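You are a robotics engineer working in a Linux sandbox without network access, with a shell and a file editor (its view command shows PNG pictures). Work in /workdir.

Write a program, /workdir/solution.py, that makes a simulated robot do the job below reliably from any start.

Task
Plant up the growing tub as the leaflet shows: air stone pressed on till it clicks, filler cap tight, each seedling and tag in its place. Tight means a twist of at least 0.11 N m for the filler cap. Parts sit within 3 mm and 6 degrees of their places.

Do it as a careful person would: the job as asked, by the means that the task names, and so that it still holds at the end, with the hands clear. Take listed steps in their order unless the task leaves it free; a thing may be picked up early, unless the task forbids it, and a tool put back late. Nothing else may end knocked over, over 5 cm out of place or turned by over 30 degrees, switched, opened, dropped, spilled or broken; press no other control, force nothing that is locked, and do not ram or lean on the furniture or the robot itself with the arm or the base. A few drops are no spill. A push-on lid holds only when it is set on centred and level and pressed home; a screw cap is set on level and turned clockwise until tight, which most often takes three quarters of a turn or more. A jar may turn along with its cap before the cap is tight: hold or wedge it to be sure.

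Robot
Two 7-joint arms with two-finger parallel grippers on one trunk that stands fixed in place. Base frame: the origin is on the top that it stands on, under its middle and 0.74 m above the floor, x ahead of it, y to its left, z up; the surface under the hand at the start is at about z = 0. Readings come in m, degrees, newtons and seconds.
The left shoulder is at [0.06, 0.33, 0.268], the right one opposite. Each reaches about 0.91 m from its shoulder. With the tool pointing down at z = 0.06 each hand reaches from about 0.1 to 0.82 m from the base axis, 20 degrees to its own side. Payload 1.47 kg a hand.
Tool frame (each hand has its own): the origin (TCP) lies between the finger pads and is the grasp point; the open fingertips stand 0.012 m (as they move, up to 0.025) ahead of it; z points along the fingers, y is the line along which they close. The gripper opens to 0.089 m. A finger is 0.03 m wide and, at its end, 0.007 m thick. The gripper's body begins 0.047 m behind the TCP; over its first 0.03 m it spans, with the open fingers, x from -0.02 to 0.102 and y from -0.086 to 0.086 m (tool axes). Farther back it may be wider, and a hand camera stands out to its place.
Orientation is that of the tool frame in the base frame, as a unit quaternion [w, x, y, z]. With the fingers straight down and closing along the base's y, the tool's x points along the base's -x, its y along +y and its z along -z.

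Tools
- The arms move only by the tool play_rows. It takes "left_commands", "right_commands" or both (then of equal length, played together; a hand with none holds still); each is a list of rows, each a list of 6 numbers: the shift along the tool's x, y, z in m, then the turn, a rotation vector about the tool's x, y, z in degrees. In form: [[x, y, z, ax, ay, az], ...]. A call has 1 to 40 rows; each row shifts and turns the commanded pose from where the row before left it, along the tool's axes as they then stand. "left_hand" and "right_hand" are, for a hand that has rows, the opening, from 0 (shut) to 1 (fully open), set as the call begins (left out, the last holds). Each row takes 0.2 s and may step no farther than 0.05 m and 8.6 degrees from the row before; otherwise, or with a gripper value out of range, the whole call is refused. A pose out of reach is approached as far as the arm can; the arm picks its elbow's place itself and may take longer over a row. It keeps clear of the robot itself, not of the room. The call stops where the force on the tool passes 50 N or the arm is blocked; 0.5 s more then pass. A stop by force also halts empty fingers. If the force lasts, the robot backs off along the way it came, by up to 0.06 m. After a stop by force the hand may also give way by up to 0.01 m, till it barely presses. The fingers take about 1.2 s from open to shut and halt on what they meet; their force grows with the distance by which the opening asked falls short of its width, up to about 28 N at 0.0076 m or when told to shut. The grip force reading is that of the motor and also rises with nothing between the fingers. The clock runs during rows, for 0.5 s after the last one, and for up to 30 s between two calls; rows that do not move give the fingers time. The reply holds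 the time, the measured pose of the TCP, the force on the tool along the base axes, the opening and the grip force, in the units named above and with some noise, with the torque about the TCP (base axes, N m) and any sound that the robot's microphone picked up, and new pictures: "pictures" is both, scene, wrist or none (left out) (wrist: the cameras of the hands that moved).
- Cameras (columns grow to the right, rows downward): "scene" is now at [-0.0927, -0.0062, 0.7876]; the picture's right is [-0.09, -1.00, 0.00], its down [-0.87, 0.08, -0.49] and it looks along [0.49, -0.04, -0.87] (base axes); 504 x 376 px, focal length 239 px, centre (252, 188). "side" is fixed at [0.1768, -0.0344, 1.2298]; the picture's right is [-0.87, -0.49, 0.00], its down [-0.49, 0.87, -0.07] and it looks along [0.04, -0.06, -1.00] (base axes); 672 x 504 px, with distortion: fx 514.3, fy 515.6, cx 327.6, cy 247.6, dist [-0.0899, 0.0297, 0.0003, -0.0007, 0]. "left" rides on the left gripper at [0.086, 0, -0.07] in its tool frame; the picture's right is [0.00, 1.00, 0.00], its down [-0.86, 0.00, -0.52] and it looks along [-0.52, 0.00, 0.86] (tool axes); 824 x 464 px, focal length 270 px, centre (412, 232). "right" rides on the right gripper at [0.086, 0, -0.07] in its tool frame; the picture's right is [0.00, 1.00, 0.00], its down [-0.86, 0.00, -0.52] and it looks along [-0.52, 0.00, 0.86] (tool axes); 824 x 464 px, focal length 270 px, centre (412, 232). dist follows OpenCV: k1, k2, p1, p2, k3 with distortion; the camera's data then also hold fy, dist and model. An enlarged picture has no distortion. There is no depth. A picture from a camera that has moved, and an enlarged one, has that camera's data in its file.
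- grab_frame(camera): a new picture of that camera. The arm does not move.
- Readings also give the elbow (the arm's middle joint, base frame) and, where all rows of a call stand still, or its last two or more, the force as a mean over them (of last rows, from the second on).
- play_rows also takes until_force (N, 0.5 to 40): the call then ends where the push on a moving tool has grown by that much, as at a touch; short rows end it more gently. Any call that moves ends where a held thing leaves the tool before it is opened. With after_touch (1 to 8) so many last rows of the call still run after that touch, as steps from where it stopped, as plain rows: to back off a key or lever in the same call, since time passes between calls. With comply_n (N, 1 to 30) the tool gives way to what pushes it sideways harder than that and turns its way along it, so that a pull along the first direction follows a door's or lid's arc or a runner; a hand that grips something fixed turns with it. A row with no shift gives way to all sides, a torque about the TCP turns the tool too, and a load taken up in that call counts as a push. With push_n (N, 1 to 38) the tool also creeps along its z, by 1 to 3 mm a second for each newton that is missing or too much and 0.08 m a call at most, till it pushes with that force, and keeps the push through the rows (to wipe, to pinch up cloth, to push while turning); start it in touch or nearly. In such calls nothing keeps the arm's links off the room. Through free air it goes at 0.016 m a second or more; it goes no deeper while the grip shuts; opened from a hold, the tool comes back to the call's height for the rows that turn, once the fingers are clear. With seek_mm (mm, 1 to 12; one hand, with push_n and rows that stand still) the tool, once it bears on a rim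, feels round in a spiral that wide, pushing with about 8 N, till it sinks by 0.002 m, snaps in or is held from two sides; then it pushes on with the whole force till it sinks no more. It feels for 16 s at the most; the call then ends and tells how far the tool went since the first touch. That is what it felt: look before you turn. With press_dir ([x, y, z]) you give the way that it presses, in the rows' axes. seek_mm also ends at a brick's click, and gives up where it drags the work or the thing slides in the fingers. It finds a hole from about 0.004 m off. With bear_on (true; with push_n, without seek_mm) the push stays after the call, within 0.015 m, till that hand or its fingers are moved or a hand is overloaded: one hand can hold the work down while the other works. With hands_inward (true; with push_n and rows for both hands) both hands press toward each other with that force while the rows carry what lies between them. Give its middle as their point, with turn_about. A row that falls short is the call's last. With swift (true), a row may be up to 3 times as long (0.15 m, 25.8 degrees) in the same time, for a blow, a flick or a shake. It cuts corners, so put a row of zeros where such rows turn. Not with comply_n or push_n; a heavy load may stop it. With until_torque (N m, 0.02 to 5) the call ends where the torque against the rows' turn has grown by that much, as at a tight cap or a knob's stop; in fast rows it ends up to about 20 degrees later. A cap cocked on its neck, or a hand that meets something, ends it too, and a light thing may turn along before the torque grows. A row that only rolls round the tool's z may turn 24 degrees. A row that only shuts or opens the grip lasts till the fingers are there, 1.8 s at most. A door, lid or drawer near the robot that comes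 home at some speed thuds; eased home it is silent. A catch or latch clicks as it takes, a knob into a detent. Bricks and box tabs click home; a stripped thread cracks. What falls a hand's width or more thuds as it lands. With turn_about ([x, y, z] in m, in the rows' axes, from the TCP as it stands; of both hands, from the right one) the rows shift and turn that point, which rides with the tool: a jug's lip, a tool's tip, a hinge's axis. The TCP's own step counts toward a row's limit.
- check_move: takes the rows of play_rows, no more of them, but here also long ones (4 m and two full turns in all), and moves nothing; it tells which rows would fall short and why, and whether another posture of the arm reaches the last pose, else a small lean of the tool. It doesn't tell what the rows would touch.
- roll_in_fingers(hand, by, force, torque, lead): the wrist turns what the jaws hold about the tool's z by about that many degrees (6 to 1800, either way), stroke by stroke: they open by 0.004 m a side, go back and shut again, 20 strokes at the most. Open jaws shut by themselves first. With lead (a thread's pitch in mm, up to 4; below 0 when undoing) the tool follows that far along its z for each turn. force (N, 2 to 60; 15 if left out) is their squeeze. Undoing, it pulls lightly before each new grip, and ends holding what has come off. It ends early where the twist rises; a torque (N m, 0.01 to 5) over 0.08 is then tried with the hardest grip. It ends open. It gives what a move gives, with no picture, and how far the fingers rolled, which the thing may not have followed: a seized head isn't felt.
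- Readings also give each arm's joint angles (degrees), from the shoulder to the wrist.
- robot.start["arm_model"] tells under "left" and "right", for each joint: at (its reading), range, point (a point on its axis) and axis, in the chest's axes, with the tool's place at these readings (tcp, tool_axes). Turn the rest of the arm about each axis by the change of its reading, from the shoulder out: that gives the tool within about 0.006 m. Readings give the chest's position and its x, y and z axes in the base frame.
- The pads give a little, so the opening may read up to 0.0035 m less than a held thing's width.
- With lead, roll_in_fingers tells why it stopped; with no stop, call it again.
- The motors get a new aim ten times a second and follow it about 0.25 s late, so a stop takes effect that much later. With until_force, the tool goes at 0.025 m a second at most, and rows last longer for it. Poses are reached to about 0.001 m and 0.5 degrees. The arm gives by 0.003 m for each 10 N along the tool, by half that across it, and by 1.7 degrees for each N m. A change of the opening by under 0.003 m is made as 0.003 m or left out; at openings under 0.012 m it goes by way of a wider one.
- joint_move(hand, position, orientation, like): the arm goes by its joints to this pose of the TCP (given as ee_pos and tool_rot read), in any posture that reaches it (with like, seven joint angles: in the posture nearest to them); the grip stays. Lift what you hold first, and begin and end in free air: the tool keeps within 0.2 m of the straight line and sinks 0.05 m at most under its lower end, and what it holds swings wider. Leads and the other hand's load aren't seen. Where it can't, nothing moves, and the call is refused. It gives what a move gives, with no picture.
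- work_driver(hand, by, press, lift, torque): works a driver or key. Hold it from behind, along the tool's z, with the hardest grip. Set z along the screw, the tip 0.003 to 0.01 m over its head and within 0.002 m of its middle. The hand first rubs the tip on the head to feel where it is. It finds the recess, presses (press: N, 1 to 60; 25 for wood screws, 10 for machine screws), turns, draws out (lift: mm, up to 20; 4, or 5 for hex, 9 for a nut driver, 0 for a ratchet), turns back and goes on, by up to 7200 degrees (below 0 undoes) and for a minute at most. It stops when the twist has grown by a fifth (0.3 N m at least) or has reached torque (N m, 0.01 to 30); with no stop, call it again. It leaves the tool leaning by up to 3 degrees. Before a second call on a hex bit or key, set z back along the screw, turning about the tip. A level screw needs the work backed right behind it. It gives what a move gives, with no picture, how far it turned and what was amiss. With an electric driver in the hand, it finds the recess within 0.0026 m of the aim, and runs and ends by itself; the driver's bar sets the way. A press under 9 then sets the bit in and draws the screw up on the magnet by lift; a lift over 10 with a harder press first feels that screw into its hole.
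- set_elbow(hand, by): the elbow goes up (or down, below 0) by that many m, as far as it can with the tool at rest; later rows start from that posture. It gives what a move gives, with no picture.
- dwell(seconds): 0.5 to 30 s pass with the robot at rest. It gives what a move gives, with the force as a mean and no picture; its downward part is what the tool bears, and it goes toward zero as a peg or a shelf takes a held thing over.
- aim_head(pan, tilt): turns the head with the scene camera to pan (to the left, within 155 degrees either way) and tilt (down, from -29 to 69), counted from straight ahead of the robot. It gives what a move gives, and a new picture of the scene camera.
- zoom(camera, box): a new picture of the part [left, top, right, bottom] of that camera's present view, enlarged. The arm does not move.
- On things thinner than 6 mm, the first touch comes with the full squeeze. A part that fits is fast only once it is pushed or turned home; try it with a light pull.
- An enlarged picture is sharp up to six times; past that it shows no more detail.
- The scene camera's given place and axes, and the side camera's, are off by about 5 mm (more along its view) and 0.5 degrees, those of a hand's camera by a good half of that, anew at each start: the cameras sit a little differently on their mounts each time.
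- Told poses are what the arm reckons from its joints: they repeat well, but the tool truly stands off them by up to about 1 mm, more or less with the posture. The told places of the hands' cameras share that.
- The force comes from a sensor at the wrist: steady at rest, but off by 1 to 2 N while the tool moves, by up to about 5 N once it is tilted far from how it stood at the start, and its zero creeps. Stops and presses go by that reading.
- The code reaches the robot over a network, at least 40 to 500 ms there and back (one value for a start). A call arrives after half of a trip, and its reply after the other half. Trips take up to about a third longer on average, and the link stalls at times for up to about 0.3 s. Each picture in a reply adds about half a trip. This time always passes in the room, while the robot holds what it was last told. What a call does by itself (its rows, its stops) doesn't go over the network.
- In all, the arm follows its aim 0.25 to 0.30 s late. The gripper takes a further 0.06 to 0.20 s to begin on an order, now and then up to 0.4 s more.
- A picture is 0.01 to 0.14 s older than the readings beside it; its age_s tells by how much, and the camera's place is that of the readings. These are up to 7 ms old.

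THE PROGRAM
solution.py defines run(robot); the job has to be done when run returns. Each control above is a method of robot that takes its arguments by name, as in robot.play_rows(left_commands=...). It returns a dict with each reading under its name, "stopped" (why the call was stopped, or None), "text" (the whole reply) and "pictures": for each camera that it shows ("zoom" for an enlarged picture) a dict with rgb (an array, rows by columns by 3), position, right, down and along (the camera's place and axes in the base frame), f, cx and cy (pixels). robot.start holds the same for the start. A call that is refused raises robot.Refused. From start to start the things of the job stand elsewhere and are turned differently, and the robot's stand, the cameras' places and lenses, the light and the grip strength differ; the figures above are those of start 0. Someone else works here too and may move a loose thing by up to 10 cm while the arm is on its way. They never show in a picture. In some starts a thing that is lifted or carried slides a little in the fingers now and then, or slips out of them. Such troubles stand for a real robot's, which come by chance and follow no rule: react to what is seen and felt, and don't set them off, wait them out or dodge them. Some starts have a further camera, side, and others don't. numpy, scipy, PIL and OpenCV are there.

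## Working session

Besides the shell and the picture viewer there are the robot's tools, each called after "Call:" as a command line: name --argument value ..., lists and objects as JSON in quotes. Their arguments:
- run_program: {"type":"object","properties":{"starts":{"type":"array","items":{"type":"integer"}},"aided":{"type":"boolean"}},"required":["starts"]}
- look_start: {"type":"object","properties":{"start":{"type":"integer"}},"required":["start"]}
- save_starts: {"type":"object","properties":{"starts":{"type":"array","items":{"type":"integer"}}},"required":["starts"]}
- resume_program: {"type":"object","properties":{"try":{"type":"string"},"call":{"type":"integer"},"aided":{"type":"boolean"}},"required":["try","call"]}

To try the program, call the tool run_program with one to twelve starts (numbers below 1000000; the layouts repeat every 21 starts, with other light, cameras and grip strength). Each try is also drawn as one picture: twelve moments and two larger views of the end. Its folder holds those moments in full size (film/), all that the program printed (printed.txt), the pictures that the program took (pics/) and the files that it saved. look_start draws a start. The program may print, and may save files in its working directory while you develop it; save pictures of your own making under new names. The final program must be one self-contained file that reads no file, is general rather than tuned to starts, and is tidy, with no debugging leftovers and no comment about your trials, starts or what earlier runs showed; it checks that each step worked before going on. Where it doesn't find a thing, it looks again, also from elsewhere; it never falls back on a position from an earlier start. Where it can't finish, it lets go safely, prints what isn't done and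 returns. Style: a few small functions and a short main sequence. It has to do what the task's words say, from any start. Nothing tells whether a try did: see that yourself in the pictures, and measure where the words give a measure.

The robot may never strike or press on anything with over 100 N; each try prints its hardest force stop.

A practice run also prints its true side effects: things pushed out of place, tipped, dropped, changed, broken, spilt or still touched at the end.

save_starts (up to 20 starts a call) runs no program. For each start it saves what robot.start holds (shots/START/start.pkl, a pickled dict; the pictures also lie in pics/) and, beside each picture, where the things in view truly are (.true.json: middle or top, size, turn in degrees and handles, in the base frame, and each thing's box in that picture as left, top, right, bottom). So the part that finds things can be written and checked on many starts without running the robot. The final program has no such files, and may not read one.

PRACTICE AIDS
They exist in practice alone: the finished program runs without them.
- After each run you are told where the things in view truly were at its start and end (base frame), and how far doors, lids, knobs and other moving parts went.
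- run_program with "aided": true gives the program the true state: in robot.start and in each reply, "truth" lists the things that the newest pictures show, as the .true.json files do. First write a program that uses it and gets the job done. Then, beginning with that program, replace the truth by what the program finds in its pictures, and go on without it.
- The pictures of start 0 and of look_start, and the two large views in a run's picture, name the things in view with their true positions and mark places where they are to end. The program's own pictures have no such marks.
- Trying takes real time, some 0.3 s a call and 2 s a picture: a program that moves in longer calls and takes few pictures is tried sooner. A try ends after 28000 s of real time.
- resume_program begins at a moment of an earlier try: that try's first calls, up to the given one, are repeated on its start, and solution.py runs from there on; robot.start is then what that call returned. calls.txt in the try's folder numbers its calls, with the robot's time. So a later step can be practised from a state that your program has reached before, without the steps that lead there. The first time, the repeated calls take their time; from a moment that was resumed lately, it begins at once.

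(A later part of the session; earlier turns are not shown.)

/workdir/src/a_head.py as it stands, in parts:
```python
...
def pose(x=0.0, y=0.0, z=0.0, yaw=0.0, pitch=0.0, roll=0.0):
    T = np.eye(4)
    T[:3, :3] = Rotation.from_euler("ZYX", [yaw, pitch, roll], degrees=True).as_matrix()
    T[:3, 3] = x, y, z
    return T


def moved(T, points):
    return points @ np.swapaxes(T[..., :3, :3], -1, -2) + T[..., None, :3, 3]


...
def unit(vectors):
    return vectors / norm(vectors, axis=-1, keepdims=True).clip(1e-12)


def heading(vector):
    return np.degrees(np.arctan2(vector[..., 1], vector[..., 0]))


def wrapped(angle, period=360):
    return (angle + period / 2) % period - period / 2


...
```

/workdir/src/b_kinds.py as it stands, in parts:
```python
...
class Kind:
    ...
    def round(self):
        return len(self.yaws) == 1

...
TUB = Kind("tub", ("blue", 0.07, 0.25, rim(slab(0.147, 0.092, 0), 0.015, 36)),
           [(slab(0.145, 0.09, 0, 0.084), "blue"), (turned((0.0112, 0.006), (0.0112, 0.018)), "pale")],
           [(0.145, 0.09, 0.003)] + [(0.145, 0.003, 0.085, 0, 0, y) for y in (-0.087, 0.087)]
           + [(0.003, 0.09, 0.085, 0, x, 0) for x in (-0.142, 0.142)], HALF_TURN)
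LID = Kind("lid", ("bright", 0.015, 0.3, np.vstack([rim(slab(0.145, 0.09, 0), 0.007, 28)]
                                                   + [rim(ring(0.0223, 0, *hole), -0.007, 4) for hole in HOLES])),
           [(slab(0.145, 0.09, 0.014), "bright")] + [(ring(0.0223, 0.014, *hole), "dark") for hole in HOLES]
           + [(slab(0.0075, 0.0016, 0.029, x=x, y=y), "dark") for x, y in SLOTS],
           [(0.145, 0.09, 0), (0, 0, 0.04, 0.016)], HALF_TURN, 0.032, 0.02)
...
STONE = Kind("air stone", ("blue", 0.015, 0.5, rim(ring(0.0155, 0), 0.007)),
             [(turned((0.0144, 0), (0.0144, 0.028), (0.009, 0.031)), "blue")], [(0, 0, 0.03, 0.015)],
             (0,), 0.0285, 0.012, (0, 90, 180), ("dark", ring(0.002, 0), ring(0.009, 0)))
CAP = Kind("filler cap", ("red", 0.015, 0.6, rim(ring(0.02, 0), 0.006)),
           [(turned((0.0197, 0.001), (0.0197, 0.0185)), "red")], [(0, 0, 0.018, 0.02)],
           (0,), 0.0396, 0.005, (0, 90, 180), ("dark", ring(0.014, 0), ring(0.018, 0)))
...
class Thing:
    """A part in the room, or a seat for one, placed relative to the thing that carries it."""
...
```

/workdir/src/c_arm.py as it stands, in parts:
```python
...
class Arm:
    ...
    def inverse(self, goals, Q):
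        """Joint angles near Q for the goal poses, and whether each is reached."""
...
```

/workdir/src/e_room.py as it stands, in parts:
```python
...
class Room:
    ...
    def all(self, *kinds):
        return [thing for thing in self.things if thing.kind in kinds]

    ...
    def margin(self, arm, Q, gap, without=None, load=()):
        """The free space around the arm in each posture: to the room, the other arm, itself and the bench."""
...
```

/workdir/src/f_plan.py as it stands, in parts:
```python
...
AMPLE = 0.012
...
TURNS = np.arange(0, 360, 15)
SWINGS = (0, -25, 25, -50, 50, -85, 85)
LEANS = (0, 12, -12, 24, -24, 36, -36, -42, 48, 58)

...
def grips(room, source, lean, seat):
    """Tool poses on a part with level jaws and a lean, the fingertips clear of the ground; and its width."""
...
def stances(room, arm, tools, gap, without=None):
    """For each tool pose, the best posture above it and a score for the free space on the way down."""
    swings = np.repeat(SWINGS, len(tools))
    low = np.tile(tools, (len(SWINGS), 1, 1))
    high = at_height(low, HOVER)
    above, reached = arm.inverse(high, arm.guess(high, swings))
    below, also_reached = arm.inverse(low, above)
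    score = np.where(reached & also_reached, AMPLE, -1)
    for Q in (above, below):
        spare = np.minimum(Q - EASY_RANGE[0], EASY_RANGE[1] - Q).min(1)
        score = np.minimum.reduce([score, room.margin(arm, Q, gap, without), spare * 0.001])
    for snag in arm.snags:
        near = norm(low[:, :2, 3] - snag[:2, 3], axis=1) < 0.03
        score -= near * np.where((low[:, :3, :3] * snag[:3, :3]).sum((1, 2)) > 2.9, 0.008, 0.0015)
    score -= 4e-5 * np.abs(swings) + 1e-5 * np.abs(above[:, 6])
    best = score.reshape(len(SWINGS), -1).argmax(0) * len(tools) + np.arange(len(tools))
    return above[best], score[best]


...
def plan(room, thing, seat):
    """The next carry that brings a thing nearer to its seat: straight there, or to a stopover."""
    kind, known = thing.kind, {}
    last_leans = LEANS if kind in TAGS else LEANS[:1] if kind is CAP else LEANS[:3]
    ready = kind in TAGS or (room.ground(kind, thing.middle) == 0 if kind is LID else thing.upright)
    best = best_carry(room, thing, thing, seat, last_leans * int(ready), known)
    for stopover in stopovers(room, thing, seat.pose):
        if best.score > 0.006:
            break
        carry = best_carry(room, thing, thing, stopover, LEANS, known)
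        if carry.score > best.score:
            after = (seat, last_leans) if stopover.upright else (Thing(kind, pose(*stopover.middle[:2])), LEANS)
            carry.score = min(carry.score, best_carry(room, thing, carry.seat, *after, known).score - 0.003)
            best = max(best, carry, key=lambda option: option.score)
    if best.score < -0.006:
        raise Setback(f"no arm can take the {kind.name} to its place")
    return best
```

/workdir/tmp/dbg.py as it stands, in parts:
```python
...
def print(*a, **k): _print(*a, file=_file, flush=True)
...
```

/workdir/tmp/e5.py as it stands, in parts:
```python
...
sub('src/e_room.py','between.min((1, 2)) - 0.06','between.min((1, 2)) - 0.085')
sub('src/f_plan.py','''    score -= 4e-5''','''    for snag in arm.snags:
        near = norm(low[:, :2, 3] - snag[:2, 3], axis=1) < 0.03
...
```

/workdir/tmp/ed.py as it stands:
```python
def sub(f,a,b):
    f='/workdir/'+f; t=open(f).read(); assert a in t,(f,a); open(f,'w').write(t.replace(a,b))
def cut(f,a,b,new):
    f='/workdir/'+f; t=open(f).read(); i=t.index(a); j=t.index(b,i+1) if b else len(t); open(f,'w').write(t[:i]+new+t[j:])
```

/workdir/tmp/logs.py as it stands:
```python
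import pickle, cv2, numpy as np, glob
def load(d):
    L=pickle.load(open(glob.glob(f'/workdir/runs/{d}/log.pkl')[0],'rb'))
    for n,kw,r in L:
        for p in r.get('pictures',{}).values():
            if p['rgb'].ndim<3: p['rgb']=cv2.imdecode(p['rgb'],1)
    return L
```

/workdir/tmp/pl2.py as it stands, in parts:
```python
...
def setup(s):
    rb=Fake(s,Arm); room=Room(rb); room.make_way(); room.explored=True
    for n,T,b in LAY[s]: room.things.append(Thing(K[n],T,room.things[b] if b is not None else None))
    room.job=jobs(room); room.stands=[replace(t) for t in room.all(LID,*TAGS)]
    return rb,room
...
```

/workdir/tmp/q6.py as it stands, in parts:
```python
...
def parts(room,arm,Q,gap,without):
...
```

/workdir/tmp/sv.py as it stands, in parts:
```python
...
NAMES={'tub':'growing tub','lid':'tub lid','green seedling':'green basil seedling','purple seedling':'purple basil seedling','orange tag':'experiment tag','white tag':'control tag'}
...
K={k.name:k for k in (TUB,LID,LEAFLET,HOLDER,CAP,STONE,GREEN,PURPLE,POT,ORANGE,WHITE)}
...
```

View /workdir/tmp/m.png

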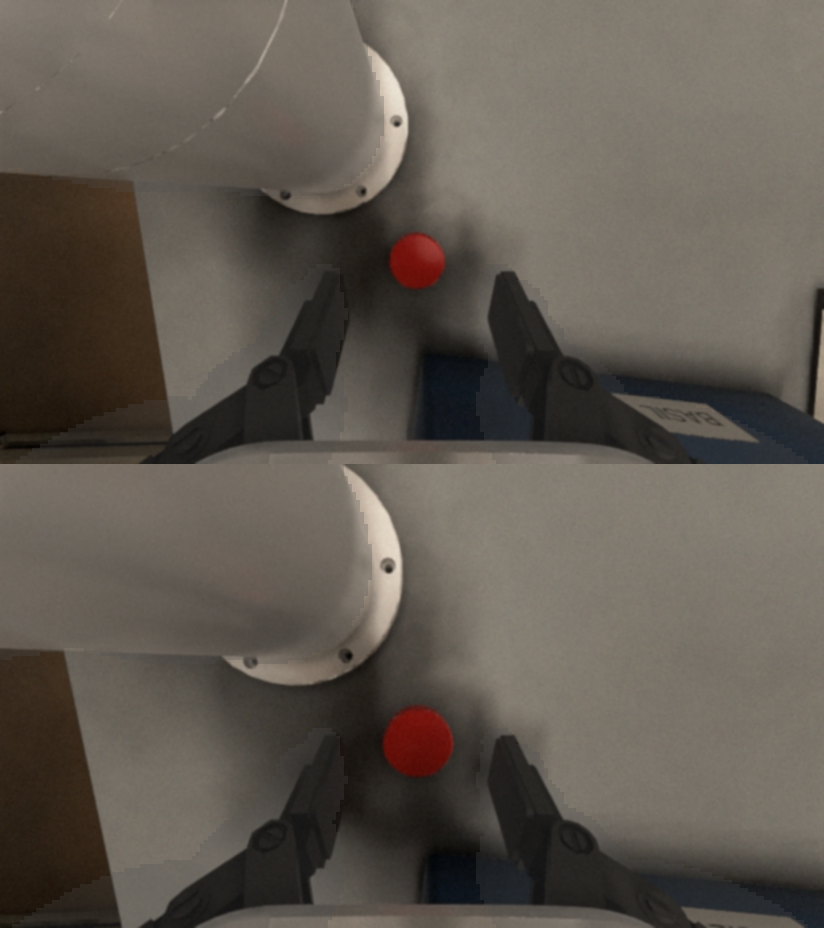

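View /workdir/runs/025_start73/film.png

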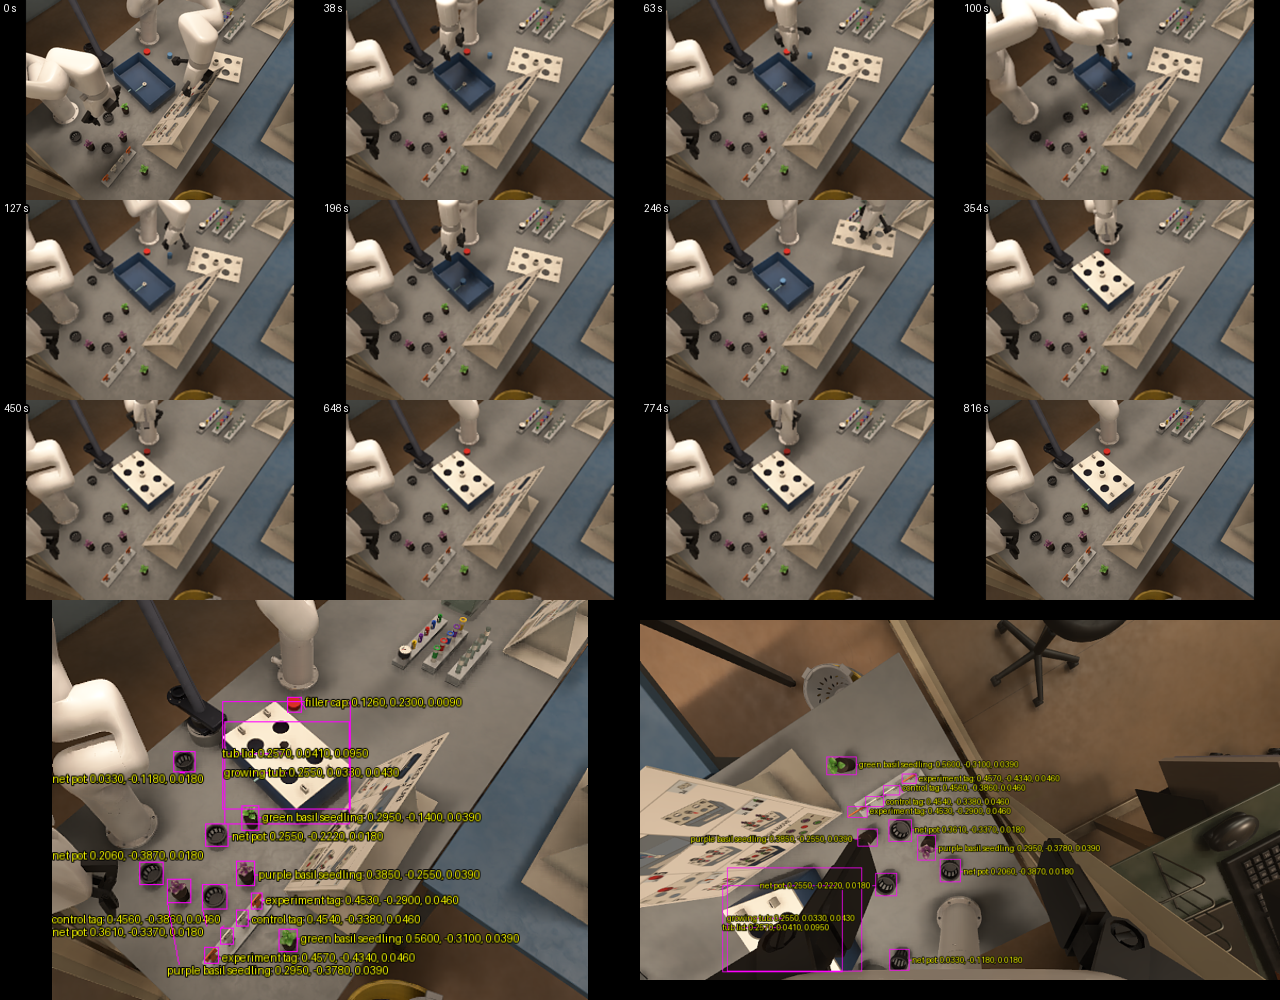

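```bash
cd /workdir/tmp; cat sc4.py | head -40; cat > q7.py <<'E'
from q6 import *
rb,room=setup(10); tub,lid=room.all(TUB,LID); tub.offset=pose(.2555,.041,0,172); lid.offset=tub.pose@pose(z=.075); cap=room.all(CAP)[0]; cap.offset=pose(.126,.23); room.all(STONE)[0].away=True
import sv
sv.TURNS=np.arange(0,360,5)
res=[]
for arm in room.arms:
  for lean in range(-42,80,6):
    h,w=grips(room,cap,lean,Thing(CAP,pose(.3)))
    if not len(h): continue
    for sh in (0,-.01,.01):
        H=h.copy(); d=unit(H[:,:3,0]*[1,1,0]); 
        if abs(lean)>45: d=unit(H[:,:3,2]*[1,1,0]); sh=sh/2 if sh<0 else 0
        H[:,:3,3]+=sh*d
        Q,sc=stances(room,arm,cap.pose@H,w+.013,cap); i=sc.argmax(); res.append((sc[i],arm,lean,sh,Q[i],cap.pose@H[i],w,sv.TURNS[i]))
for arm in room.arms:
  for b in sorted([r for r in res if r[1] is arm],key=lambda b:-b[0])[:12]:
    q,_=b[1].inverse(b[5][None],b[4][None]); print(round(b[0]*1e3,1),b[1].side[0],b[2],b[3],b[7],parts(room,b[1],b[4][None],b[6]+.013,cap),q.round()[0],parts(room,b[1],q,b[6]+.013,cap))
E
time python3 q7.py
```

```text
from sv import *
import re
np.set_printoptions(precision=0,suppress=True,linewidth=200)
out=pickle.load(open('../runs/024_start52/self.pkl','rb'))
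st=load('024_start52')[0][2]; a=Arm(types.SimpleNamespace(start=st),'left',st)
for gap,turn,lean,z,G,B,q,t in out:
    m=re.search(r'\(row (\d+): ([^;]*); short by ([\d.]+)',t)
    if not m: print(gap,turn,lean,z,'none'); continue
    k=int(m[1]); 
    if k<3: continue
    r=.2-.003*(k-1)+float(m[3]); T=B@pose(r,0,z,turn,-lean,180)
    Q,ok=a.inverse(T[None],a.guess(T[None],0)); c,rad,n=a.spheres(Q,gap); 
    H=np.vstack([finger_spheres(gap),HAND_BODY]); P=moved(T,H[:,:3]); d=np.hypot(*(P-a.foot[:3,3])[:,:2].T)-H[:,3]-.06; j=d.argmin()
    print(gap,turn,lean,z,m[2][-12:],'r',round(r*1e3),'own',round(d[j]*1e3),'sph',j%12 if j<24 else j,'z',round(P[j,2]*1e3),Q[0] if 'body' in m[2] else '')
8.0 l -36 0.01 5 {'own': 9} [ 53. -16. -33. 172.  10.  54.  20.] {'own': 9, 'tub': 12, 'lid': 12, 'bench': 8}
7.1 l -30 0.01 5 {'own': 9} [ 50. -24. -30. 176.   4.  51.  27.] {'own': 9, 'tub': 10, 'lid': 11, 'range': 8}
6.8 l 36 -0.01 185 {'own': 9} [  75.  -24.  -62.  172.   -7.   54. -147.] {'own': 9, 'tub': 12, 'lid': 12}
6.2 l 42 -0.01 185 {'own': 9} [  95.  -35.  -88.  166.  -21.   60. -137.] {'own': 9}
6.0 l 72 -0.005 180 {'own': 11} [ 139.  -46. -131.  144.  -11.   78. -147.] {'own': 11, 'tub': 9, 'lid': 9, 'bench': 12}
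5.8 l 30 -0.01 185 {'own': 9} [  50.  -24.  -30.  176.    4.   51. -153.] {'own': 9, 'tub': 10, 'lid': 11, 'range': 7}
5.7 l 66 -0.005 180 {'own': 10} [ 135.  -40. -126.  148.  -11.   74. -147.] {'own': 10, 'tub': 9, 'lid': 9}
5.3 l 60 -0.005 180 {'own': 9} [ 130.  -35. -120.  153.  -11.   70. -148.] {'own': 9, 'tub': 9, 'lid': 9}
4.7 l 54 -0.005 180 {'own': 9} [ 122.  -31. -110.  157.  -11.   66. -147.] {'own': 9, 'tub': 8, 'lid': 8}
4.1 l 48 -0.005 180 {'own': 8} [ 110.  -30.  -99.  162.  -14.   62. -144.] {'own': 8, 'tub': 7, 'lid': 7}
3.8 l 72 0 180 {'own': 7} [ 138.  -46. -130.  145.  -12.   78. -146.] {'own': 7, 'tub': 9, 'lid': 9, 'bench': 12}
3.8 l 72 0 180 {'own': 7} [ 138.  -46. -130.  145.  -12.   78. -146.] {'own': 7, 'tub': 9, 'lid': 9, 'bench': 12}
-57.1 r -42 0.01 275 {'between': -56} [108.  27. -23. 125. 134.  18.  45.] {'fix2': -16, 'tub': -20, 'lid': -47, 'bench': -4}
-58.2 r -30 0.01 295 {'between': -57} [ 82.  26.   0. 124.  73.  16.  79.] {'tub': -7, 'lid': -51}
-58.6 r -36 0.01 295 {'between': -57} [ 89.  26.  -9. 124.  93.  22.  61.] {'tub': -13, 'lid': -57, 'bench': 8}
-60.1 r 66 -0.005 105 {'between': -58} [ 120.   39.  -44.  137.  147.   67. -148.] {'fix2': -17, 'tub': -44, 'lid': -48, 'range': 12}
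-60.7 r 72 -0.005 105 {'between': -57} [  89.   33.  -17.  136.  145.   67. -165.] {'tub': -45, 'lid': -55, 'range': -5, 'bench': 12}
-62.6 r -42 0 285 {'between': -61} [100.  27. -18. 124. 119.  23.  48.] {'tub': -17, 'lid': -60, 'bench': -4}
-63.0 r -36 0 285 {'between': -62} [ 87.  27.  -2. 122. 103.  12.  61.] {'between': 8, 'tub': -9, 'lid': -59, 'bench': 8}
-63.1 r -24 0.01 305 {'between': -62} [ 82.  27.  -2. 121.  51.  23.  90.] {'between': -7, 'tub': -22, 'lid': -38}
-64.4 r 66 0 105 {'between': -62} [ 118.   39.  -43.  136.  147.   65. -149.] {'fix2': -15, 'tub': -43, 'lid': -47, 'range': 11}
-64.4 r 66 0 105 {'between': -62} [ 118.   39.  -43.  136.  147.   65. -149.] {'fix2': -15, 'tub': -43, 'lid': -47, 'range': 11}
-65.1 r 72 0 105 {'between': -62} [  88.   33.  -16.  135.  145.   66. -165.] {'tub': -43, 'lid': -55, 'range': -5, 'bench': 12}
-65.1 r 72 0 105 {'between': -62} [  88.   33.  -16.  135.  145.   66. -165.] {'tub': -43, 'lid': -55, 'range': -5, 'bench': 12}
real	0m37.302s
user	0m34.521s
sys	0m2.923s
```

```bash
cd /workdir; cp -r src tmp/src025; python3 - <<'E'
import sys; sys.path.insert(0,'tmp')
from ed import *
sub('src/f_plan.py','-42, 48, 58)','-42, 48, 58, 70)')
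sub('src/f_plan.py','''    score = np.where(reached & also_reached, AMPLE, -1)
''','''    space = np.where(reached & also_reached, AMPLE, -1)
''')
sub('src/f_plan.py','''        score = np.minimum.reduce([score, room.margin(arm, Q, gap, without), spare * 0.001])
''','''        space = np.minimum.reduce([space, room.margin(arm, Q, gap, without), spare * 0.001])
    score = np.where(space > -0.003, np.minimum(space, 3 * space - 0.01), -1)
''')
sub('src/f_plan.py','    if best.score < -0.006:','    if not best.arm:')
E
cd tmp; (python3 pl2.py 0 1 2 3 4 5 6 7 8 9 > p1.txt &  python3 pl2.py 10 11 12 13 14 15 16 17 18 19 20 > p2.txt; wait); cat p1.txt p2.txt
```

```text
0: air[l 13] lid[l 14] fil[l-24 8][l 11] net[r 14] net[r-36 6][r 12] net[r 14] net[r 14] pur[r-24 10][l 13] gre[r-36 8][r-12 11] pur[r 13] gre[r 14] ora[r 13] ora[r 14] whi[r 13] whi[r 13] 45 20s
1: air[l 14] lid[l 14] fil[r 9] net[r 14] net[r-36 9][r-12 12] net[r 12] net[r 14] pur[r 14] gre[r 14] pur[r 13] gre[r 14] ora[r 14] ora[r 14] whi[r 13] whi[r 13] 39 12s
2: air[l-12 11] lid[l 14] fil[l-24 8][r 11] net[l 13] net[r-24 7][r 10] net[l 14] net[r-24 5][l 13] pur[r 11] gre[l 14] pur[r 14] gre[r12 10] ora[r 13] ora[r12 10] whi[r 13] whi[r 13] 50 26s
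3: air[l 14] lid[l 14] fil[r-24 8][r 11] net[r12 10] net[r 12] net[r 14] net[r 14] pur[r12 10] gre[r 14] pur[r 12] gre[r 14] ora[r-12 11] ora[r 14] whi[r 14] whi[r 14] 37 10s
4: air[l12 11] lid[l 14] fil[l 11] net[l-12 11] net[r-42 0][l-12 11] net[r 14] net[r-12 11] pur[r 11] gre[r 13] pur[r 14] gre[r-12 11] ora[r 14] ora[r 13] whi[r 14] whi[l-42 9] 44 20s
5: air[l 14] lid[l 14] fil[l 11] net[r-24 8][r 13] net[r 14] net[r-12 7] net[r 10] pur[r 11] gre[r 13] pur[r 14] gre[r 12] ora[r 13] ora[r 14] whi[r 14] whi[r 12] 38 11s
6: air[l-36 6][l 14] lid[l 14] fil[l-24 6][l 9] net[l-12 11] net[r 14] net[r 14] net[r-42 2][r 14] pur[r12 7] gre[l 14] pur[r-12 9] gre[r 13] ora[r 14] ora[r 13] whi[r 14] whi[r 13] 43 27s
7: air[r-12 8] lid[r12 10] fil[r 10] net[r12 10] net[r 14] net[r-12 7] net[r 13] pur[r12 10] gre[r 14] pur[r-12 9] gre[r 14] ora[r 14] ora[r 14] whi[r12 10] whi[r 14] 34 6s
8: air[l-12 8] lid[l 14] fil[l-24 7][l 10] net[l 14] net[r-24 11][l 14] net[r 12] net[r 14] pur[r12 10] gre[r-36 10][l 14] pur[r 13] gre[r 14] ora[r 13] ora[r 14] whi[r 11] whi[r 13] 46 11s
9: air[l-24 9][l 13] lid[l 14] fil[l 11] net[r-24 8][r-12 11] net[r-36 8][r-12 11] net[r 14] net[r 10] pur[r 14] gre[r 14] pur[r 14] gre[r 14] ora[r 14] ora[r 14] whi[r 14] whi[r 14] 43 14s
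10: air[l-12 11] lid[l 14] fil[l70 -6][l 11] net[r 6] net[r12 10] net[r 14] net[r24 7][l-12 11] pur[l 14] gre[l 14] pur[r 11] gre[r 14] ora[r 13] ora[r48 8] whi[r 13] whi[r 13] 44 68s
11: air[r12 10] lid[r 14] fil[r 11] net[r 14] net[r12 10] net[r 14] net[r 10] pur[r 14] gre[r12 10] pur[r 14] gre[r 11] ora[r 14] ora[r 14] whi[r 14] whi[r 14] 34 6s
12: air[r12 10] lid[r 14] fil[r 11] net[r 12] net[r 14] net[r-12 9] net[r 14] pur[r 13] gre[r 13] pur[r12 10] gre[r 14] ora[r 14] ora[r 14] whi[r 13] whi[r 14] 34 5s
13: air[l-12 9] lid[l 14] fil[r 11] net[l 14] net[r 10] net[r24 7][r12 10] net[r 14] pur[r 12] gre[r 14] pur[r12 10] gre[r-12 10] ora[r 13] ora[r 13] whi[r 13] whi[r 13] 43 9s
14: air[l 14] lid[l 14] fil[r-24 6][r 9] net[r 14] net[r 14] net[r 14] net[r 14] pur[r24 5][r 14] gre[r-12 11] pur[r 14] gre[r-12 8] ora[r 13] ora[r 13] whi[r 14] whi[r 14] 39 19s
15: air[l-12 6] lid[l 14] fil[r 11] net[r 14] net[r-12 9] net[r 14] net[r-36 7][r-12 10] pur[l 14] gre[r-12 10] pur[r 14] gre[r24 7][r 11] ora[r 13] ora[r 14] whi[r 13] whi[r 13] 45 22s
16: air[l 13] lid[l 14] fil[l36 8][l 11] net[l 14] net[r-24 8][l-12 11] net[r-24 7][r12 10] net[r 14] pur[l 14] gre[l 14] pur[r-12 8] gre[r 14] ora[l12 9] ora[r 12] whi[r 14] whi[r 14] 48 15s
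17: air[l 14] lid[l 14] fil[l 9] net[l 14] net[r-24 7][l-12 10] net[r12 10] net[r 14] pur[l 11] gre[r-12 11] pur[r-36 8][l-12 11] gre[r 14] ora[l 14] ora[r 14] whi[l 14] whi[r 14] 51 14s
18: air[r12 9] lid[l 14] fil[l36 7][l 11] net[r 13] net[l-12 11] net[r 13] net[r-36 4][r-12 11] pur[l 13] gre[l 14] pur[r-12 11] gre[r-12 8] ora[r 14] ora[r 13] whi[r 13] whi[r24 10] 45 26s
19: air[r-36 6][r12 9] lid[l 13] fil[r 11] net[r12 10] net[r36 8][r 14] net[r12 10] net[r 14] pur[r 12] gre[r 14] pur[r12 10] gre[r 14] ora[r 13] ora[r 14] whi[r 14] whi[r 14] 42 15s
20: air[l 14] lid[l 14] fil[l-24 8][r 11] net[r-42 -10][l 13] net[r 14] net[r-12 11] net[r 14] pur[l 14] gre[l 14] pur[r-12 10] gre[r-36 8][l 14] ora[r 14] ora[r 13] whi[l-24 9] whi[r 13] 50 28s
```

```bash
cd /workdir; cat tmp/probe_drop2.py; cat tmp/brief.py tmp/fin.py tmp/tg.py; python3 tmp/tg.py 025 | tail -50
```

```text
_bring = bring; DROPPED = set(); P_DROP = 0.45
def bring(room, carry):
    arm, kind = carry.arm, carry.seat.kind
    key = (kind.name, *carry.seat.pose[:2, 3].round(2))
    if not carry.seat.base or carry.seat.base.kind is HOLDER or key in DROPPED: return _bring(room, carry)
    DROPPED.add(key)
    if RNG.random() > P_DROP * (0.4 if kind is LID else 1.5 if kind in (STONE, CAP) else 1): return _bring(room, carry)
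    mode = RNG.choice(["low", "high", "way", "way", "moving", "over"]); gap = carry.width + 0.02
    if mode == "low": arm.slide(at_height(arm.tool, arm.tool[2, 3] + RNG.uniform(0.04, 0.12)), 0.02)
    else: arm.rise()
    q0 = arm.read("joint angles")
    if mode in ("way", "moving"):
        q = q0 + RNG.uniform(0.1, 0.8) * (carry.last - q0)
        if room.margin(arm, np.linspace(q0, q, 20), gap, load=arm.load).min() > 0.004: arm.swing(q)
    if mode == "over": room.travel(arm, carry.last)
    if mode == "moving":
        goal = arm.tool; goal[:2, 3] += unit((carry.seat.pose - goal)[:2, 3]) * 0.04; arm.slide(goal, 0.012, gap=gap)
    else: arm.play([STILL] * 3, gap=gap)
    arm.play([STILL], gap=0)
    print("DROP", kind.name, mode, arm.tool[:3, 3].round(3))
    check_hold(carry)
def _run(robot):
    global RNG
    RNG = np.random.default_rng(int(abs(robot.start["left_ee_pos"][0] * 1e4 + robot.start["pictures"]["left"]["f"] * 100)))
    globals()["PATIENCE"] = 13
    room = Room(robot); start(room)
    for _ in range(4):
        try: plant(room); break
        except Setback as s:
            seat = open_seat(room); print("GAVE UP", s); REC.grab_frame(camera="scene")
            if seat.kind is LID: return
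            lost = [t for t in room.things if t.away and t.kind is seat.kind] or [t for t in room.all(seat.kind) if not any(map(t.fills, room.job))][:1]
            room.things = [t for t in room.things if t not in lost[:1]]
            room.job = [j for j in room.job if j is not seat and not (seat.kind is POT and apart(j.pose, seat.pose) < .01)]
    REC.grab_frame(camera="scene")
import sys,glob,re
for d in sorted(glob.glob('/workdir/runs/'+sys.argv[1]+'*')):
    print('==',d.split('/')[-1]); last=''; prev=''; seen=set()
    for l in open(d+'/notes.txt'):
        l=l.rstrip()
        if 'CARRY' in l: last=l; continue
        if 'locate' in l or 'in hand' in l or ' short ' in l or 'calibrate' in l or ' check ' in l: prev=l; continue
        if re.search('changed by as much|heard: snap|tube tub|it sank and bears|rose to the torque|^  File|^    [~a-z^]|^Traceback|^$|During',l) and 'thud' not in l and 'left the' not in l: continue
        if 'rolled' in l and float(l.split()[-1])<130.5 and float(l.split()[-2])>550: continue
        if 'TILTED' in l:
            l=re.sub("'size.*'yaw'",'yaw',l)[11:].replace("'",'')
            if l in seen: continue
            seen.add(l)
        if last: print('  ',last); last=''
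        if ('SETBACK' in l or 'deliver' in l) and prev: print('     ',prev[:130]); prev=''
        print('     ',l.strip()[:150])
# true final offsets of seated parts in the lid's frame
import sys,glob,pickle,numpy as np
np.set_printoptions(precision=1,suppress=True,linewidth=200)
def final(d):
    L=pickle.load(open(d+'/log.pkl','rb')); S={}
    for n,kw,r in L:
        lid=[t for t in r.get('truth',[]) if t['name']=='tub lid' and abs(t['centre'][2]-.095)<.003]
        if not lid: continue
        lid=lid[0]; a=np.radians(lid['yaw']); R=np.array([[np.cos(a),np.sin(a)],[-np.sin(a),np.cos(a)]])
        for t in r['truth']:
            p=R@(np.array(t['centre'])-lid['centre'])[:2]; k=t['name'].split()[-1]
            if k not in('pot','seedling','tag','cap') or abs(p[0])>.15 or abs(p[1])>.09 or not .06<t['centre'][2]<.135: continue
            q=np.sign(p)*([.122,.043] if k=='tag' else [0,0] if k=='cap' else [.066,.043])
            S[k,*np.round(q,3)]=(t['name'][0],(p-q)*1e3,(t['centre'][2]-{'pot':.081,'seedling':.105,'tag':.123,'cap':.109}[k])*1e3,t['tilt'])
    return S
if __name__=='__main__':
  for d in sorted(glob.glob('/workdir/runs/'+sys.argv[1]+'*')):
    S=final(d); print(d[-7:],' | '.join(k+' '+' '.join(f"{np.hypot(*v[1]):.1f}"+(f"z{v[2]:.0f}" if abs(v[2])>1.5 else '')+(f"t{v[3]}" if v[3]>1 else '') for kk,v in sorted(S.items()) if kk[0]==k) for k in('cap','pot','seedling','tag')))
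from sv import *
import re
np.set_printoptions(precision=1,suppress=True,linewidth=200)
for d in sorted(glob.glob('/workdir/runs/'+sys.argv[1]+'*')):
    L=pickle.load(open(d+'/log.pkl','rb')); N=pickle.load(open(d+'/notes.pkl','rb'))
    for k,(i,w,n,P,T) in enumerate(N):
        if w=='check' and 'tag' in n:
            sh=[m for m in N[k-2:k] if m[1]=='short']; j=sh[-1][0]; side='left' if 'left_commands' in L[j][1] else 'right'
            def F(j):
                r=L[j][2]; return P[:3,:3].T@np.array(r[side+'_contact_force'])
            t=min([t for t in L[i][2]['truth'] if 'tag' in t['name']],key=lambda t:norm(np.array(t['centre'])-P[:3,3]))
            ih=[m for m in N[:k] if m[1]=='in hand'][-1]; th=min([t for t in L[ih[0]][2]['truth'] if 'tag' in t['name']],key=lambda t:norm(np.array(t['centre'])-moved(ih[3],np.array([[0,0,.034]]))[0]))
            print(d[-2:],i,'seek' if len(sh)>1 else '    ','short',(inv(P)@sh[-1][4])[:3,3]*1e3,'F',F(j),'after open',F(j+1),'inhand tilt',th['tilt'],'-> tilt',t['tilt'],'off',(inv(P)@np.r_[t['centre'],1])[:3]*1e3-[0,0,34])
53 365 seek short [-0.3  4.2 -1. ] F [ 2.4 -0.8  7.4] after open [ 0.5  0.3 -0.2] inhand tilt 0 -> tilt 4 off [-0.5  1.4  0. ]
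53 389 seek short [-11.6   1.9  -0.9] F [ 9.  -0.9  7.7] after open [0.7 0.5 0.2] inhand tilt 0 -> tilt 0 off [-8.2  1.7  0. ]
53 413      short [-0.5  0.9  0.3] F [-0.1 -0.4  1.3] after open [ 0.8 -1.9  5.7] inhand tilt 0 -> tilt 5 off [ 0.2 -2.2  0. ]
53 437      short [-0.6  0.5 -0.2] F [-0.8 -0.3  1. ] after open [-0.6 -1.1  4.6] inhand tilt 0 -> tilt 0 off [0.5 0.5 0. ]
54 365 seek short [-1.9  0.4 -0.3] F [-5.4 -5.6  9.7] after open [-0.2 -0.4 -0.2] inhand tilt 0 -> tilt 0 off [-1.5 -0.7  0. ]
54 389      short [-0.2 -0.3  0.5] F [-0.3 -0.2  0.2] after open [-0.8  0.9  5.6] inhand tilt 0 -> tilt 0 off [-0.7 -0.9  0. ]
54 413      short [0.4 0.4 0. ] F [ 0.1 -0.2  0.7] after open [ 0.9 -1.   5.7] inhand tilt 0 -> tilt 5 off [-0.6 -2.3  0. ]
54 437 seek short [ 7.6 -3.   0.2] F [4.7 7.7 6.7] after open [ 0.3  0.3 -0.1] inhand tilt 0 -> tilt 3 off [ 5.3 -3.2  0. ]
56 464 seek short [-7.   4.5 -0.3] F [ 1.3 -6.8  7.5] after open [-0.3 -1.  -0.4] inhand tilt 0 -> tilt 0 off [-6.5  2.9  0. ]
56 488      short [-0.3  0.4  0. ] F [-0.1 -0.5  0.1] after open [-0.8  0.4  5.9] inhand tilt 0 -> tilt 0 off [-0.6 -0.9  0. ]
56 512 seek short [-8.  -0.7 -1.3] F [ 8.3 -2.6  6.6] after open [-0.4 -0.9 -0.2] inhand tilt 0 -> tilt 0 off [-6.4 -1.3  0. ]
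56 536 seek short [-4.  -0.9 -0.4] F [ 2.3 -1.2  6.3] after open [-0.5 -0.7  0.1] inhand tilt 0 -> tilt 0 off [-4.8 -1.3  0. ]
57 486 seek short [-9.  -3.2  2.2] F [7.9 1.3 6. ] after open [ 0.3 -0.2  0.3] inhand tilt 0 -> tilt 0 off [-8.8 -1.8  0. ]
57 510 seek short [ 1.8  0.5 -0.5] F [0.1 0.4 1.7] after open [ 0.3 -0.2  0.4] inhand tilt 0 -> tilt 0 off [-1.   0.4  0. ]
57 534 seek short [-8.  -1.8 -0.5] F [ 7.5 -3.5  6.4] after open [ 0.4 -0.6  0.6] inhand tilt 0 -> tilt 0 off [-8.7 -1.4  0. ]
57 558 seek short [2.2 0.1 3.5] F [-1.9  1.4  9.7] after open [-0.6  0.5  0.8] inhand tilt 0 -> tilt 2 off [ 1.5 -0.9  0. ]
58 441      short [-0.3  0.5 -0.5] F [ 0.1 -0.3 -0.3] after open [1.4 0.3 6.2] inhand tilt 0 -> tilt 0 off [0.1 0.8 0. ]
58 466      short [ 0.7 -0.4  0.6] F [-0.  -0.6  1.2] after open [-2.   0.1  5.8] inhand tilt 1 -> tilt 5 off [0.5 2.2 0. ]
58 490 seek short [-4.8 -4.3 -0.4] F [1.2 1.3 7.9] after open [ 0.2 -0.6  0.6] inhand tilt 0 -> tilt 1 off [-6.1 -3.4  0. ]
58 514      short [ 0.2 -0.  -0.5] F [ 0.4 -0.6  1.3] after open [-0.6 -0.8  4.9] inhand tilt 0 -> tilt 0 off [-0.9  0.1  0. ]
59 419      short [-0.2 -1.   0.6] F [ 0.4 -1.   1.6] after open [1.2 0.7 6.2] inhand tilt 0 -> tilt 5 off [-1.2  3.1  0. ]
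59 497      short [-0.4  0.5  2. ] F [0.1 0.6 0.7] after open [-1.8  1.   6.3] inhand tilt 0 -> tilt 2 off [ 1.8 -0.7  0. ]
59 522      short [-0.2  0.2 -0.2] F [ 0.8 -1.   2.2] after open [ 1.8 -0.4  5.9] inhand tilt 0 -> tilt 3 off [-0.6  2.6  0. ]
59 547 seek short [-2.3 -0.4 -0.6] F [-1.5  1.   9. ] after open [0.  0.5 0.2] inhand tilt 1 -> tilt 0 off [-3.4 -0.3  0. ]
60 495 seek short [ 1.8  0.9 -1.1] F [ 0.8 -1.2  7.4] after open [-0.1 -0.2  0.1] inhand tilt 0 -> tilt 0 off [4.1 0.8 0. ]
60 519 seek short [-2.5 -0.3 -0.5] F [1.2 2.8 8.3] after open [0.1 0.2 0.1] inhand tilt 1 -> tilt 0 off [-4.4 -0.1  0. ]
60 543 seek short [ 0.3  1.8 -0.9] F [ 3.3 -2.9  8.2] after open [ 0.2 -0.4  0.3] inhand tilt 0 -> tilt 0 off [0.9 1.2 0. ]
60 567 seek short [ 1.7  0.3 -1.8] F [1.2 4.  8.4] after open [0.3 0.9 0.6] inhand tilt 0 -> tilt 0 off [0.  0.7 0. ]
61 525 seek short [-0.6  0.6 -1.6] F [1.2 1.9 7.6] after open [-0.1 -0.8 -0.2] inhand tilt 0 -> tilt 0 off [-3.6  1.5  0. ]
61 549 seek short [-8.5  0.7 -1.8] F [-2.2 -0.7  7. ] after open [-0.2 -0.9 -0.2] inhand tilt 0 -> tilt 4 off [-5.8 -1.1  0. ]
61 573      short [ 0.9 -0.2 -0.7] F [0.2 0.7 0.2] after open [1.2 0.4 5.6] inhand tilt 0 -> tilt 5 off [ 0.3 -2.5  0. ]
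61 597 seek short [ 1.3  0.5 -0.8] F [ 0.5 -1.2  8.6] after open [ 0.5  1.2 -0.3] inhand tilt 0 -> tilt 4 off [ 1.  -1.7  0. ]
62 419 seek short [-1.7  0.5 -0.7] F [-2.   1.1  9.3] after open [ 0.2 -0.6  0.2] inhand tilt 0 -> tilt 0 off [-0.1 -0.3  0. ]
62 443      short [-0.4  0.7 -0.2] F [-0.1  0.6  0.6] after open [-0.1  0.2  4.7] inhand tilt 0 -> tilt 5 off [-1.7 -1.3  0. ]
62 468      short [0.1 0.3 1.4] F [-0.1 -0.4  0.9] after open [ 0.9 -0.2  5.8] inhand tilt 0 -> tilt 2 off [0.  1.5 0. ]
62 493      short [1.1 0.6 1.8] F [-0.2 -0.7 -0.1] after open [0.4 1.6 7.1] inhand tilt 0 -> tilt 1 off [2.3 0.  0. ]
```

```bash
cd /workdir; cat > tmp/tg2.py <<'E'
from sv import *
np.set_printoptions(precision=1,suppress=True,linewidth=200)
for d in sorted(glob.glob('/workdir/runs/'+sys.argv[1]+'*')):
    L=pickle.load(open(d+'/log.pkl','rb')); N=pickle.load(open(d+'/notes.pkl','rb'))
    for k,(i,w,n,P,T) in enumerate(N):
        if w=='short' and N[k-1][1]!='short' and sys.argv[2] in n and P[2,3]>0.015:
            j=i; side='left' if 'left_commands' in L[j][1] else 'right'
            def F(j):
                r=L[j][2]; return P[:3,:3].T@np.array(r[side+'_contact_force'])
            ih=[m for m in N[:k] if m[1]=='in hand'][-1]; X=L[ih[0]][2]['truth']
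            th=min([t for t in X if t['name']==NAMES.get(n,n)],key=lambda t:norm(np.array(t['centre'])-moved(ih[3],np.array([[0,0,K[n].height/2]]))[0]))
            e=P[:3,:3].T@(np.array(th['centre'])-moved(ih[3],np.array([[0,0,K[n].height/2]]))[0])
            lc=[m for m in N[:k] if m[1]=='locate'][-1]; tl=[t for t in X if t['name']=='tub lid']
            el=np.zeros(3)
            if tl and lc[2]=='lid':
                Tl=pose(*tl[0]['centre'][:2],lc[4][2,3],heading(lc[4][:3,0])+wrapped(tl[0]['yaw']-heading(lc[4][:3,0]),180)); el=(inv(P)@Tl@inv(lc[4])@P)[:3,3]
            seek=k+1<len(N) and N[k+1][1]=='short'
            print(d[-2:],i,side[0],'seek' if seek else '    ','short',(inv(P)@T)[:3,3]*1e3,'F0',F(j-1),'F',F(j),'hand err-seat err',(e-el)[:2]*1e3, (inv(P)@N[k+1][4])[:3,3]*1e3 if seek else '')
E
cd tmp; python3 tg2.py 025 tag; python3 - <<'E'
from sv import *
L=load('025_start57'); print(L[485][2]['text']); print(L[486][2]['text']);print(L[486][1])
E
```

```text
53 360 r seek short [ 0.1  0.5 10.2] F0 [ 0.9  0.2 -0.1] F [0.9 0.3 0.3] hand err-seat err [-1.8  1. ] [-0.3  4.2 -1. ]
53 384 r seek short [-0.5 -0.4 11.7] F0 [0.5 0.1 0.5] F [-0.1  0.6  0.7] hand err-seat err [2.8 1.3] [-11.6   1.9  -0.9]
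53 408 r      short [-0.5  0.9  0.3] F0 [-0.8 -0.2  0.6] F [-0.1 -0.4  1.3] hand err-seat err [0.3 0. ] 
53 432 r      short [-0.6  0.5 -0.2] F0 [-1.4 -0.4  0.3] F [-0.8 -0.3  1. ] hand err-seat err [-1. -0.] 
54 360 r seek short [ 0.4  0.3 11.5] F0 [-0.2 -0.4 -0.2] F [-0.3 -0.5 -0.1] hand err-seat err [ 1.8 -0.9] [-1.9  0.4 -0.3]
54 384 r      short [-0.2 -0.3  0.5] F0 [-0.4 -0.1 -0.2] F [-0.3 -0.2  0.2] hand err-seat err [-0.3  1.3] 
54 408 r      short [0.4 0.4 0. ] F0 [ 0.2  0.  -0.2] F [ 0.1 -0.2  0.7] hand err-seat err [0.1 1.4] 
54 432 r seek short [ 0.7 -0.2 10.5] F0 [ 0.2  0.1 -0.4] F [ 0.5  0.1 -0.3] hand err-seat err [-1.2  1. ] [ 7.6 -3.   0.2]
56 459 r seek short [-0.3 -0.3 10.7] F0 [-0.1 -0.7  0.1] F [-0.5 -0.7  0. ] hand err-seat err [1.2 1. ] [-7.   4.5 -0.3]
56 483 r      short [-0.3  0.4  0. ] F0 [-0.1 -0.7  0.1] F [-0.1 -0.5  0.1] hand err-seat err [-0.   1.2] 
56 507 r seek short [-0.1  0.2 10.6] F0 [-0.2 -0.5 -0.1] F [ 0.3 -0.6 -0.1] hand err-seat err [ 1.4 -0.3] [-8.  -0.7 -1.3]
56 531 r seek short [-0.   0.4  7. ] F0 [ 0.3 -0.5  0. ] F [ 0.6 -0.9 -0.2] hand err-seat err [-1.1  1.6] [-4.  -0.9 -0.4]
57 481 r seek short [-0.7 -0.1 12.8] F0 [0.3 0.1 0.4] F [-0.2  0.1  0.6] hand err-seat err [0.8 0.1] [-9.  -3.2  2.2]
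57 505 r seek short [ 0.7 -0.4 14.4] F0 [ 0.3 -0.1  0.5] F [0.3 0.6 0.6] hand err-seat err [-2.3 -0.7] [ 1.8  0.5 -0.5]
57 529 r seek short [ 0.3 -0.3 10.8] F0 [0.3 0.  0.4] F [ 0.3 -0.5  0.4] hand err-seat err [ 0.6 -1.9] [-8.  -1.8 -0.5]
57 553 r seek short [-0.  -0.   4.1] F0 [-0.5  0.4  0.5] F [-0.5  0.   1.3] hand err-seat err [-1.   1.6] [2.2 0.1 3.5]
58 436 l      short [-0.3  0.5 -0.5] F0 [ 0.2 -0.6 -1.1] F [ 0.1 -0.3 -0.3] hand err-seat err [ 0.8 -1.2] 
58 461 r      short [ 0.7 -0.4  0.6] F0 [-0.  -0.7  0.3] F [-0.  -0.6  1.2] hand err-seat err [-0.3 -0.2] 
58 485 r seek short [-0.1  0.3 10.2] F0 [ 0.1 -0.6  0.2] F [ 0.1 -0.6  0.1] hand err-seat err [-0.7  0.9] [-4.8 -4.3 -0.4]
58 509 r      short [ 0.2 -0.  -0.5] F0 [ 0.  -0.6  0.7] F [ 0.4 -0.6  1.3] hand err-seat err [-0.2  0.2] 
59 414 l      short [-0.2 -1.   0.6] F0 [ 0.6 -0.9  1.1] F [ 0.4 -1.   1.6] hand err-seat err [ 0.  -1.3] 
59 492 r      short [-0.4  0.5  2. ] F0 [0.1 0.7 0.2] F [0.1 0.6 0.7] hand err-seat err [ 1.3 -0.3] 
59 517 l      short [-0.2  0.2 -0.2] F0 [ 0.3 -1.1  1.5] F [ 0.8 -1.   2.2] hand err-seat err [-0.3 -1.3] 
59 542 r seek short [-0.5  0.2 14.5] F0 [0.3 0.6 0.1] F [0.1 0.5 0. ] hand err-seat err [-1.1  0.6] [-2.3 -0.4 -0.6]
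60 490 r seek short [ 0.  -0.6 11.5] F0 [ 0.1 -0.2  0.1] F [ 0.2 -0.4  0. ] hand err-seat err [ 1.4 -0.1] [ 1.8  0.9 -1.1]
60 514 r seek short [-0.6 -0.1 12.8] F0 [-0.1  0.3 -0.1] F [-0.6  0.5  0.1] hand err-seat err [-2.9  0. ] [-2.5 -0.3 -0.5]
60 538 r seek short [ 0.1 -0.5 13.7] F0 [ 0.1 -0.4  0.2] F [ 0.1 -0.2  0.1] hand err-seat err [-0.3 -0.1] [ 0.3  1.8 -0.9]
60 562 r seek short [ 0.6 -0.1 14.5] F0 [0.5 1.  0.6] F [0.2 1.3 0.7] hand err-seat err [-2.  -0.9] [ 1.7  0.3 -1.8]
61 520 r seek short [-0.7  1.  13.8] F0 [-0.2 -0.7 -0.3] F [-0.3 -0.9 -0.1] hand err-seat err [-0.3  0.1] [-0.6  0.6 -1.6]
61 544 r seek short [-0.3  0.3 10.5] F0 [-0.1 -0.7 -0.4] F [ 0.  -0.8 -0.4] hand err-seat err [ 1.6 -0.9] [-8.5  0.7 -1.8]
61 568 r      short [ 0.9 -0.2 -0.7] F0 [ 0.2  1.  -0.4] F [0.2 0.7 0.2] hand err-seat err [-0.7  0.7] 
61 592 r seek short [ 0.  -0.6 10.3] F0 [ 0.3  1.2 -0.4] F [ 0.1  1.2 -0.6] hand err-seat err [-0.9 -0. ] [ 1.3  0.5 -0.8]
62 414 r seek short [-1.1 -0.6 13.9] F0 [-0.2 -0.6 -0.1] F [-0.3 -1.2  0. ] hand err-seat err [0.7 1.1] [-1.7  0.5 -0.7]
62 438 r      short [-0.4  0.7 -0.2] F0 [0.3 0.7 0. ] F [-0.1  0.6  0.6] hand err-seat err [ 0.1 -0.9] 
62 463 l      short [0.1 0.3 1.4] F0 [-0.7 -0.3 -0.1] F [-0.1 -0.4  0.9] hand err-seat err [-0.4  0.2] 
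62 488 r      short [1.1 0.6 1.8] F0 [-0.  -0.7 -0.2] F [-0.2 -0.7 -0.1] hand err-seat err [-0.  -0.4] 
t: 1089.1
left_ee_pos: [0.3042, 0.6214, 0.4302]
left_tool_rot: [-0.073, 0.893, 0.416, 0.156]
left_contact_force: [-0.6, 0.1, 0.0]
left_ft_torque: [-0.01, -0.1, 0.01]
left_finger_gap: 0.0885
left_grip_force: 0.0
left_joint angles: [-48.8, -32.7, -0.8, 120.1, -0.7, 72.7, 0.5]
left_elbow: [-0.016, 0.2448, 0.5431]
right_ee_pos: [0.3582, -0.1517, 0.2498]
right_tool_rot: [0.001, 0.589, 0.808, 0.001]
right_contact_force: [0.0, 0.4, 0.5]
right_ft_torque: [-0.07, 0.0, 0.01]
right_finger_gap: 0.016
right_grip_force: 0.0
right_joint angles: [31.6, -24.8, -0.6, 137.3, -0.3, 67.3, -76.7]
right_elbow: [-0.0041, -0.3701, 0.5559]
right joints allow a turn about the tool's z of: [290.0, -160.0]
chest position: [0.0001, 0.0001, 0.268]
chest axes: [[1.0, 0.0, 0.0], [0.0, 1.0, 0.0], [0.0, 0.0, 1.0]]
taken
{'camera': 'right'}
```

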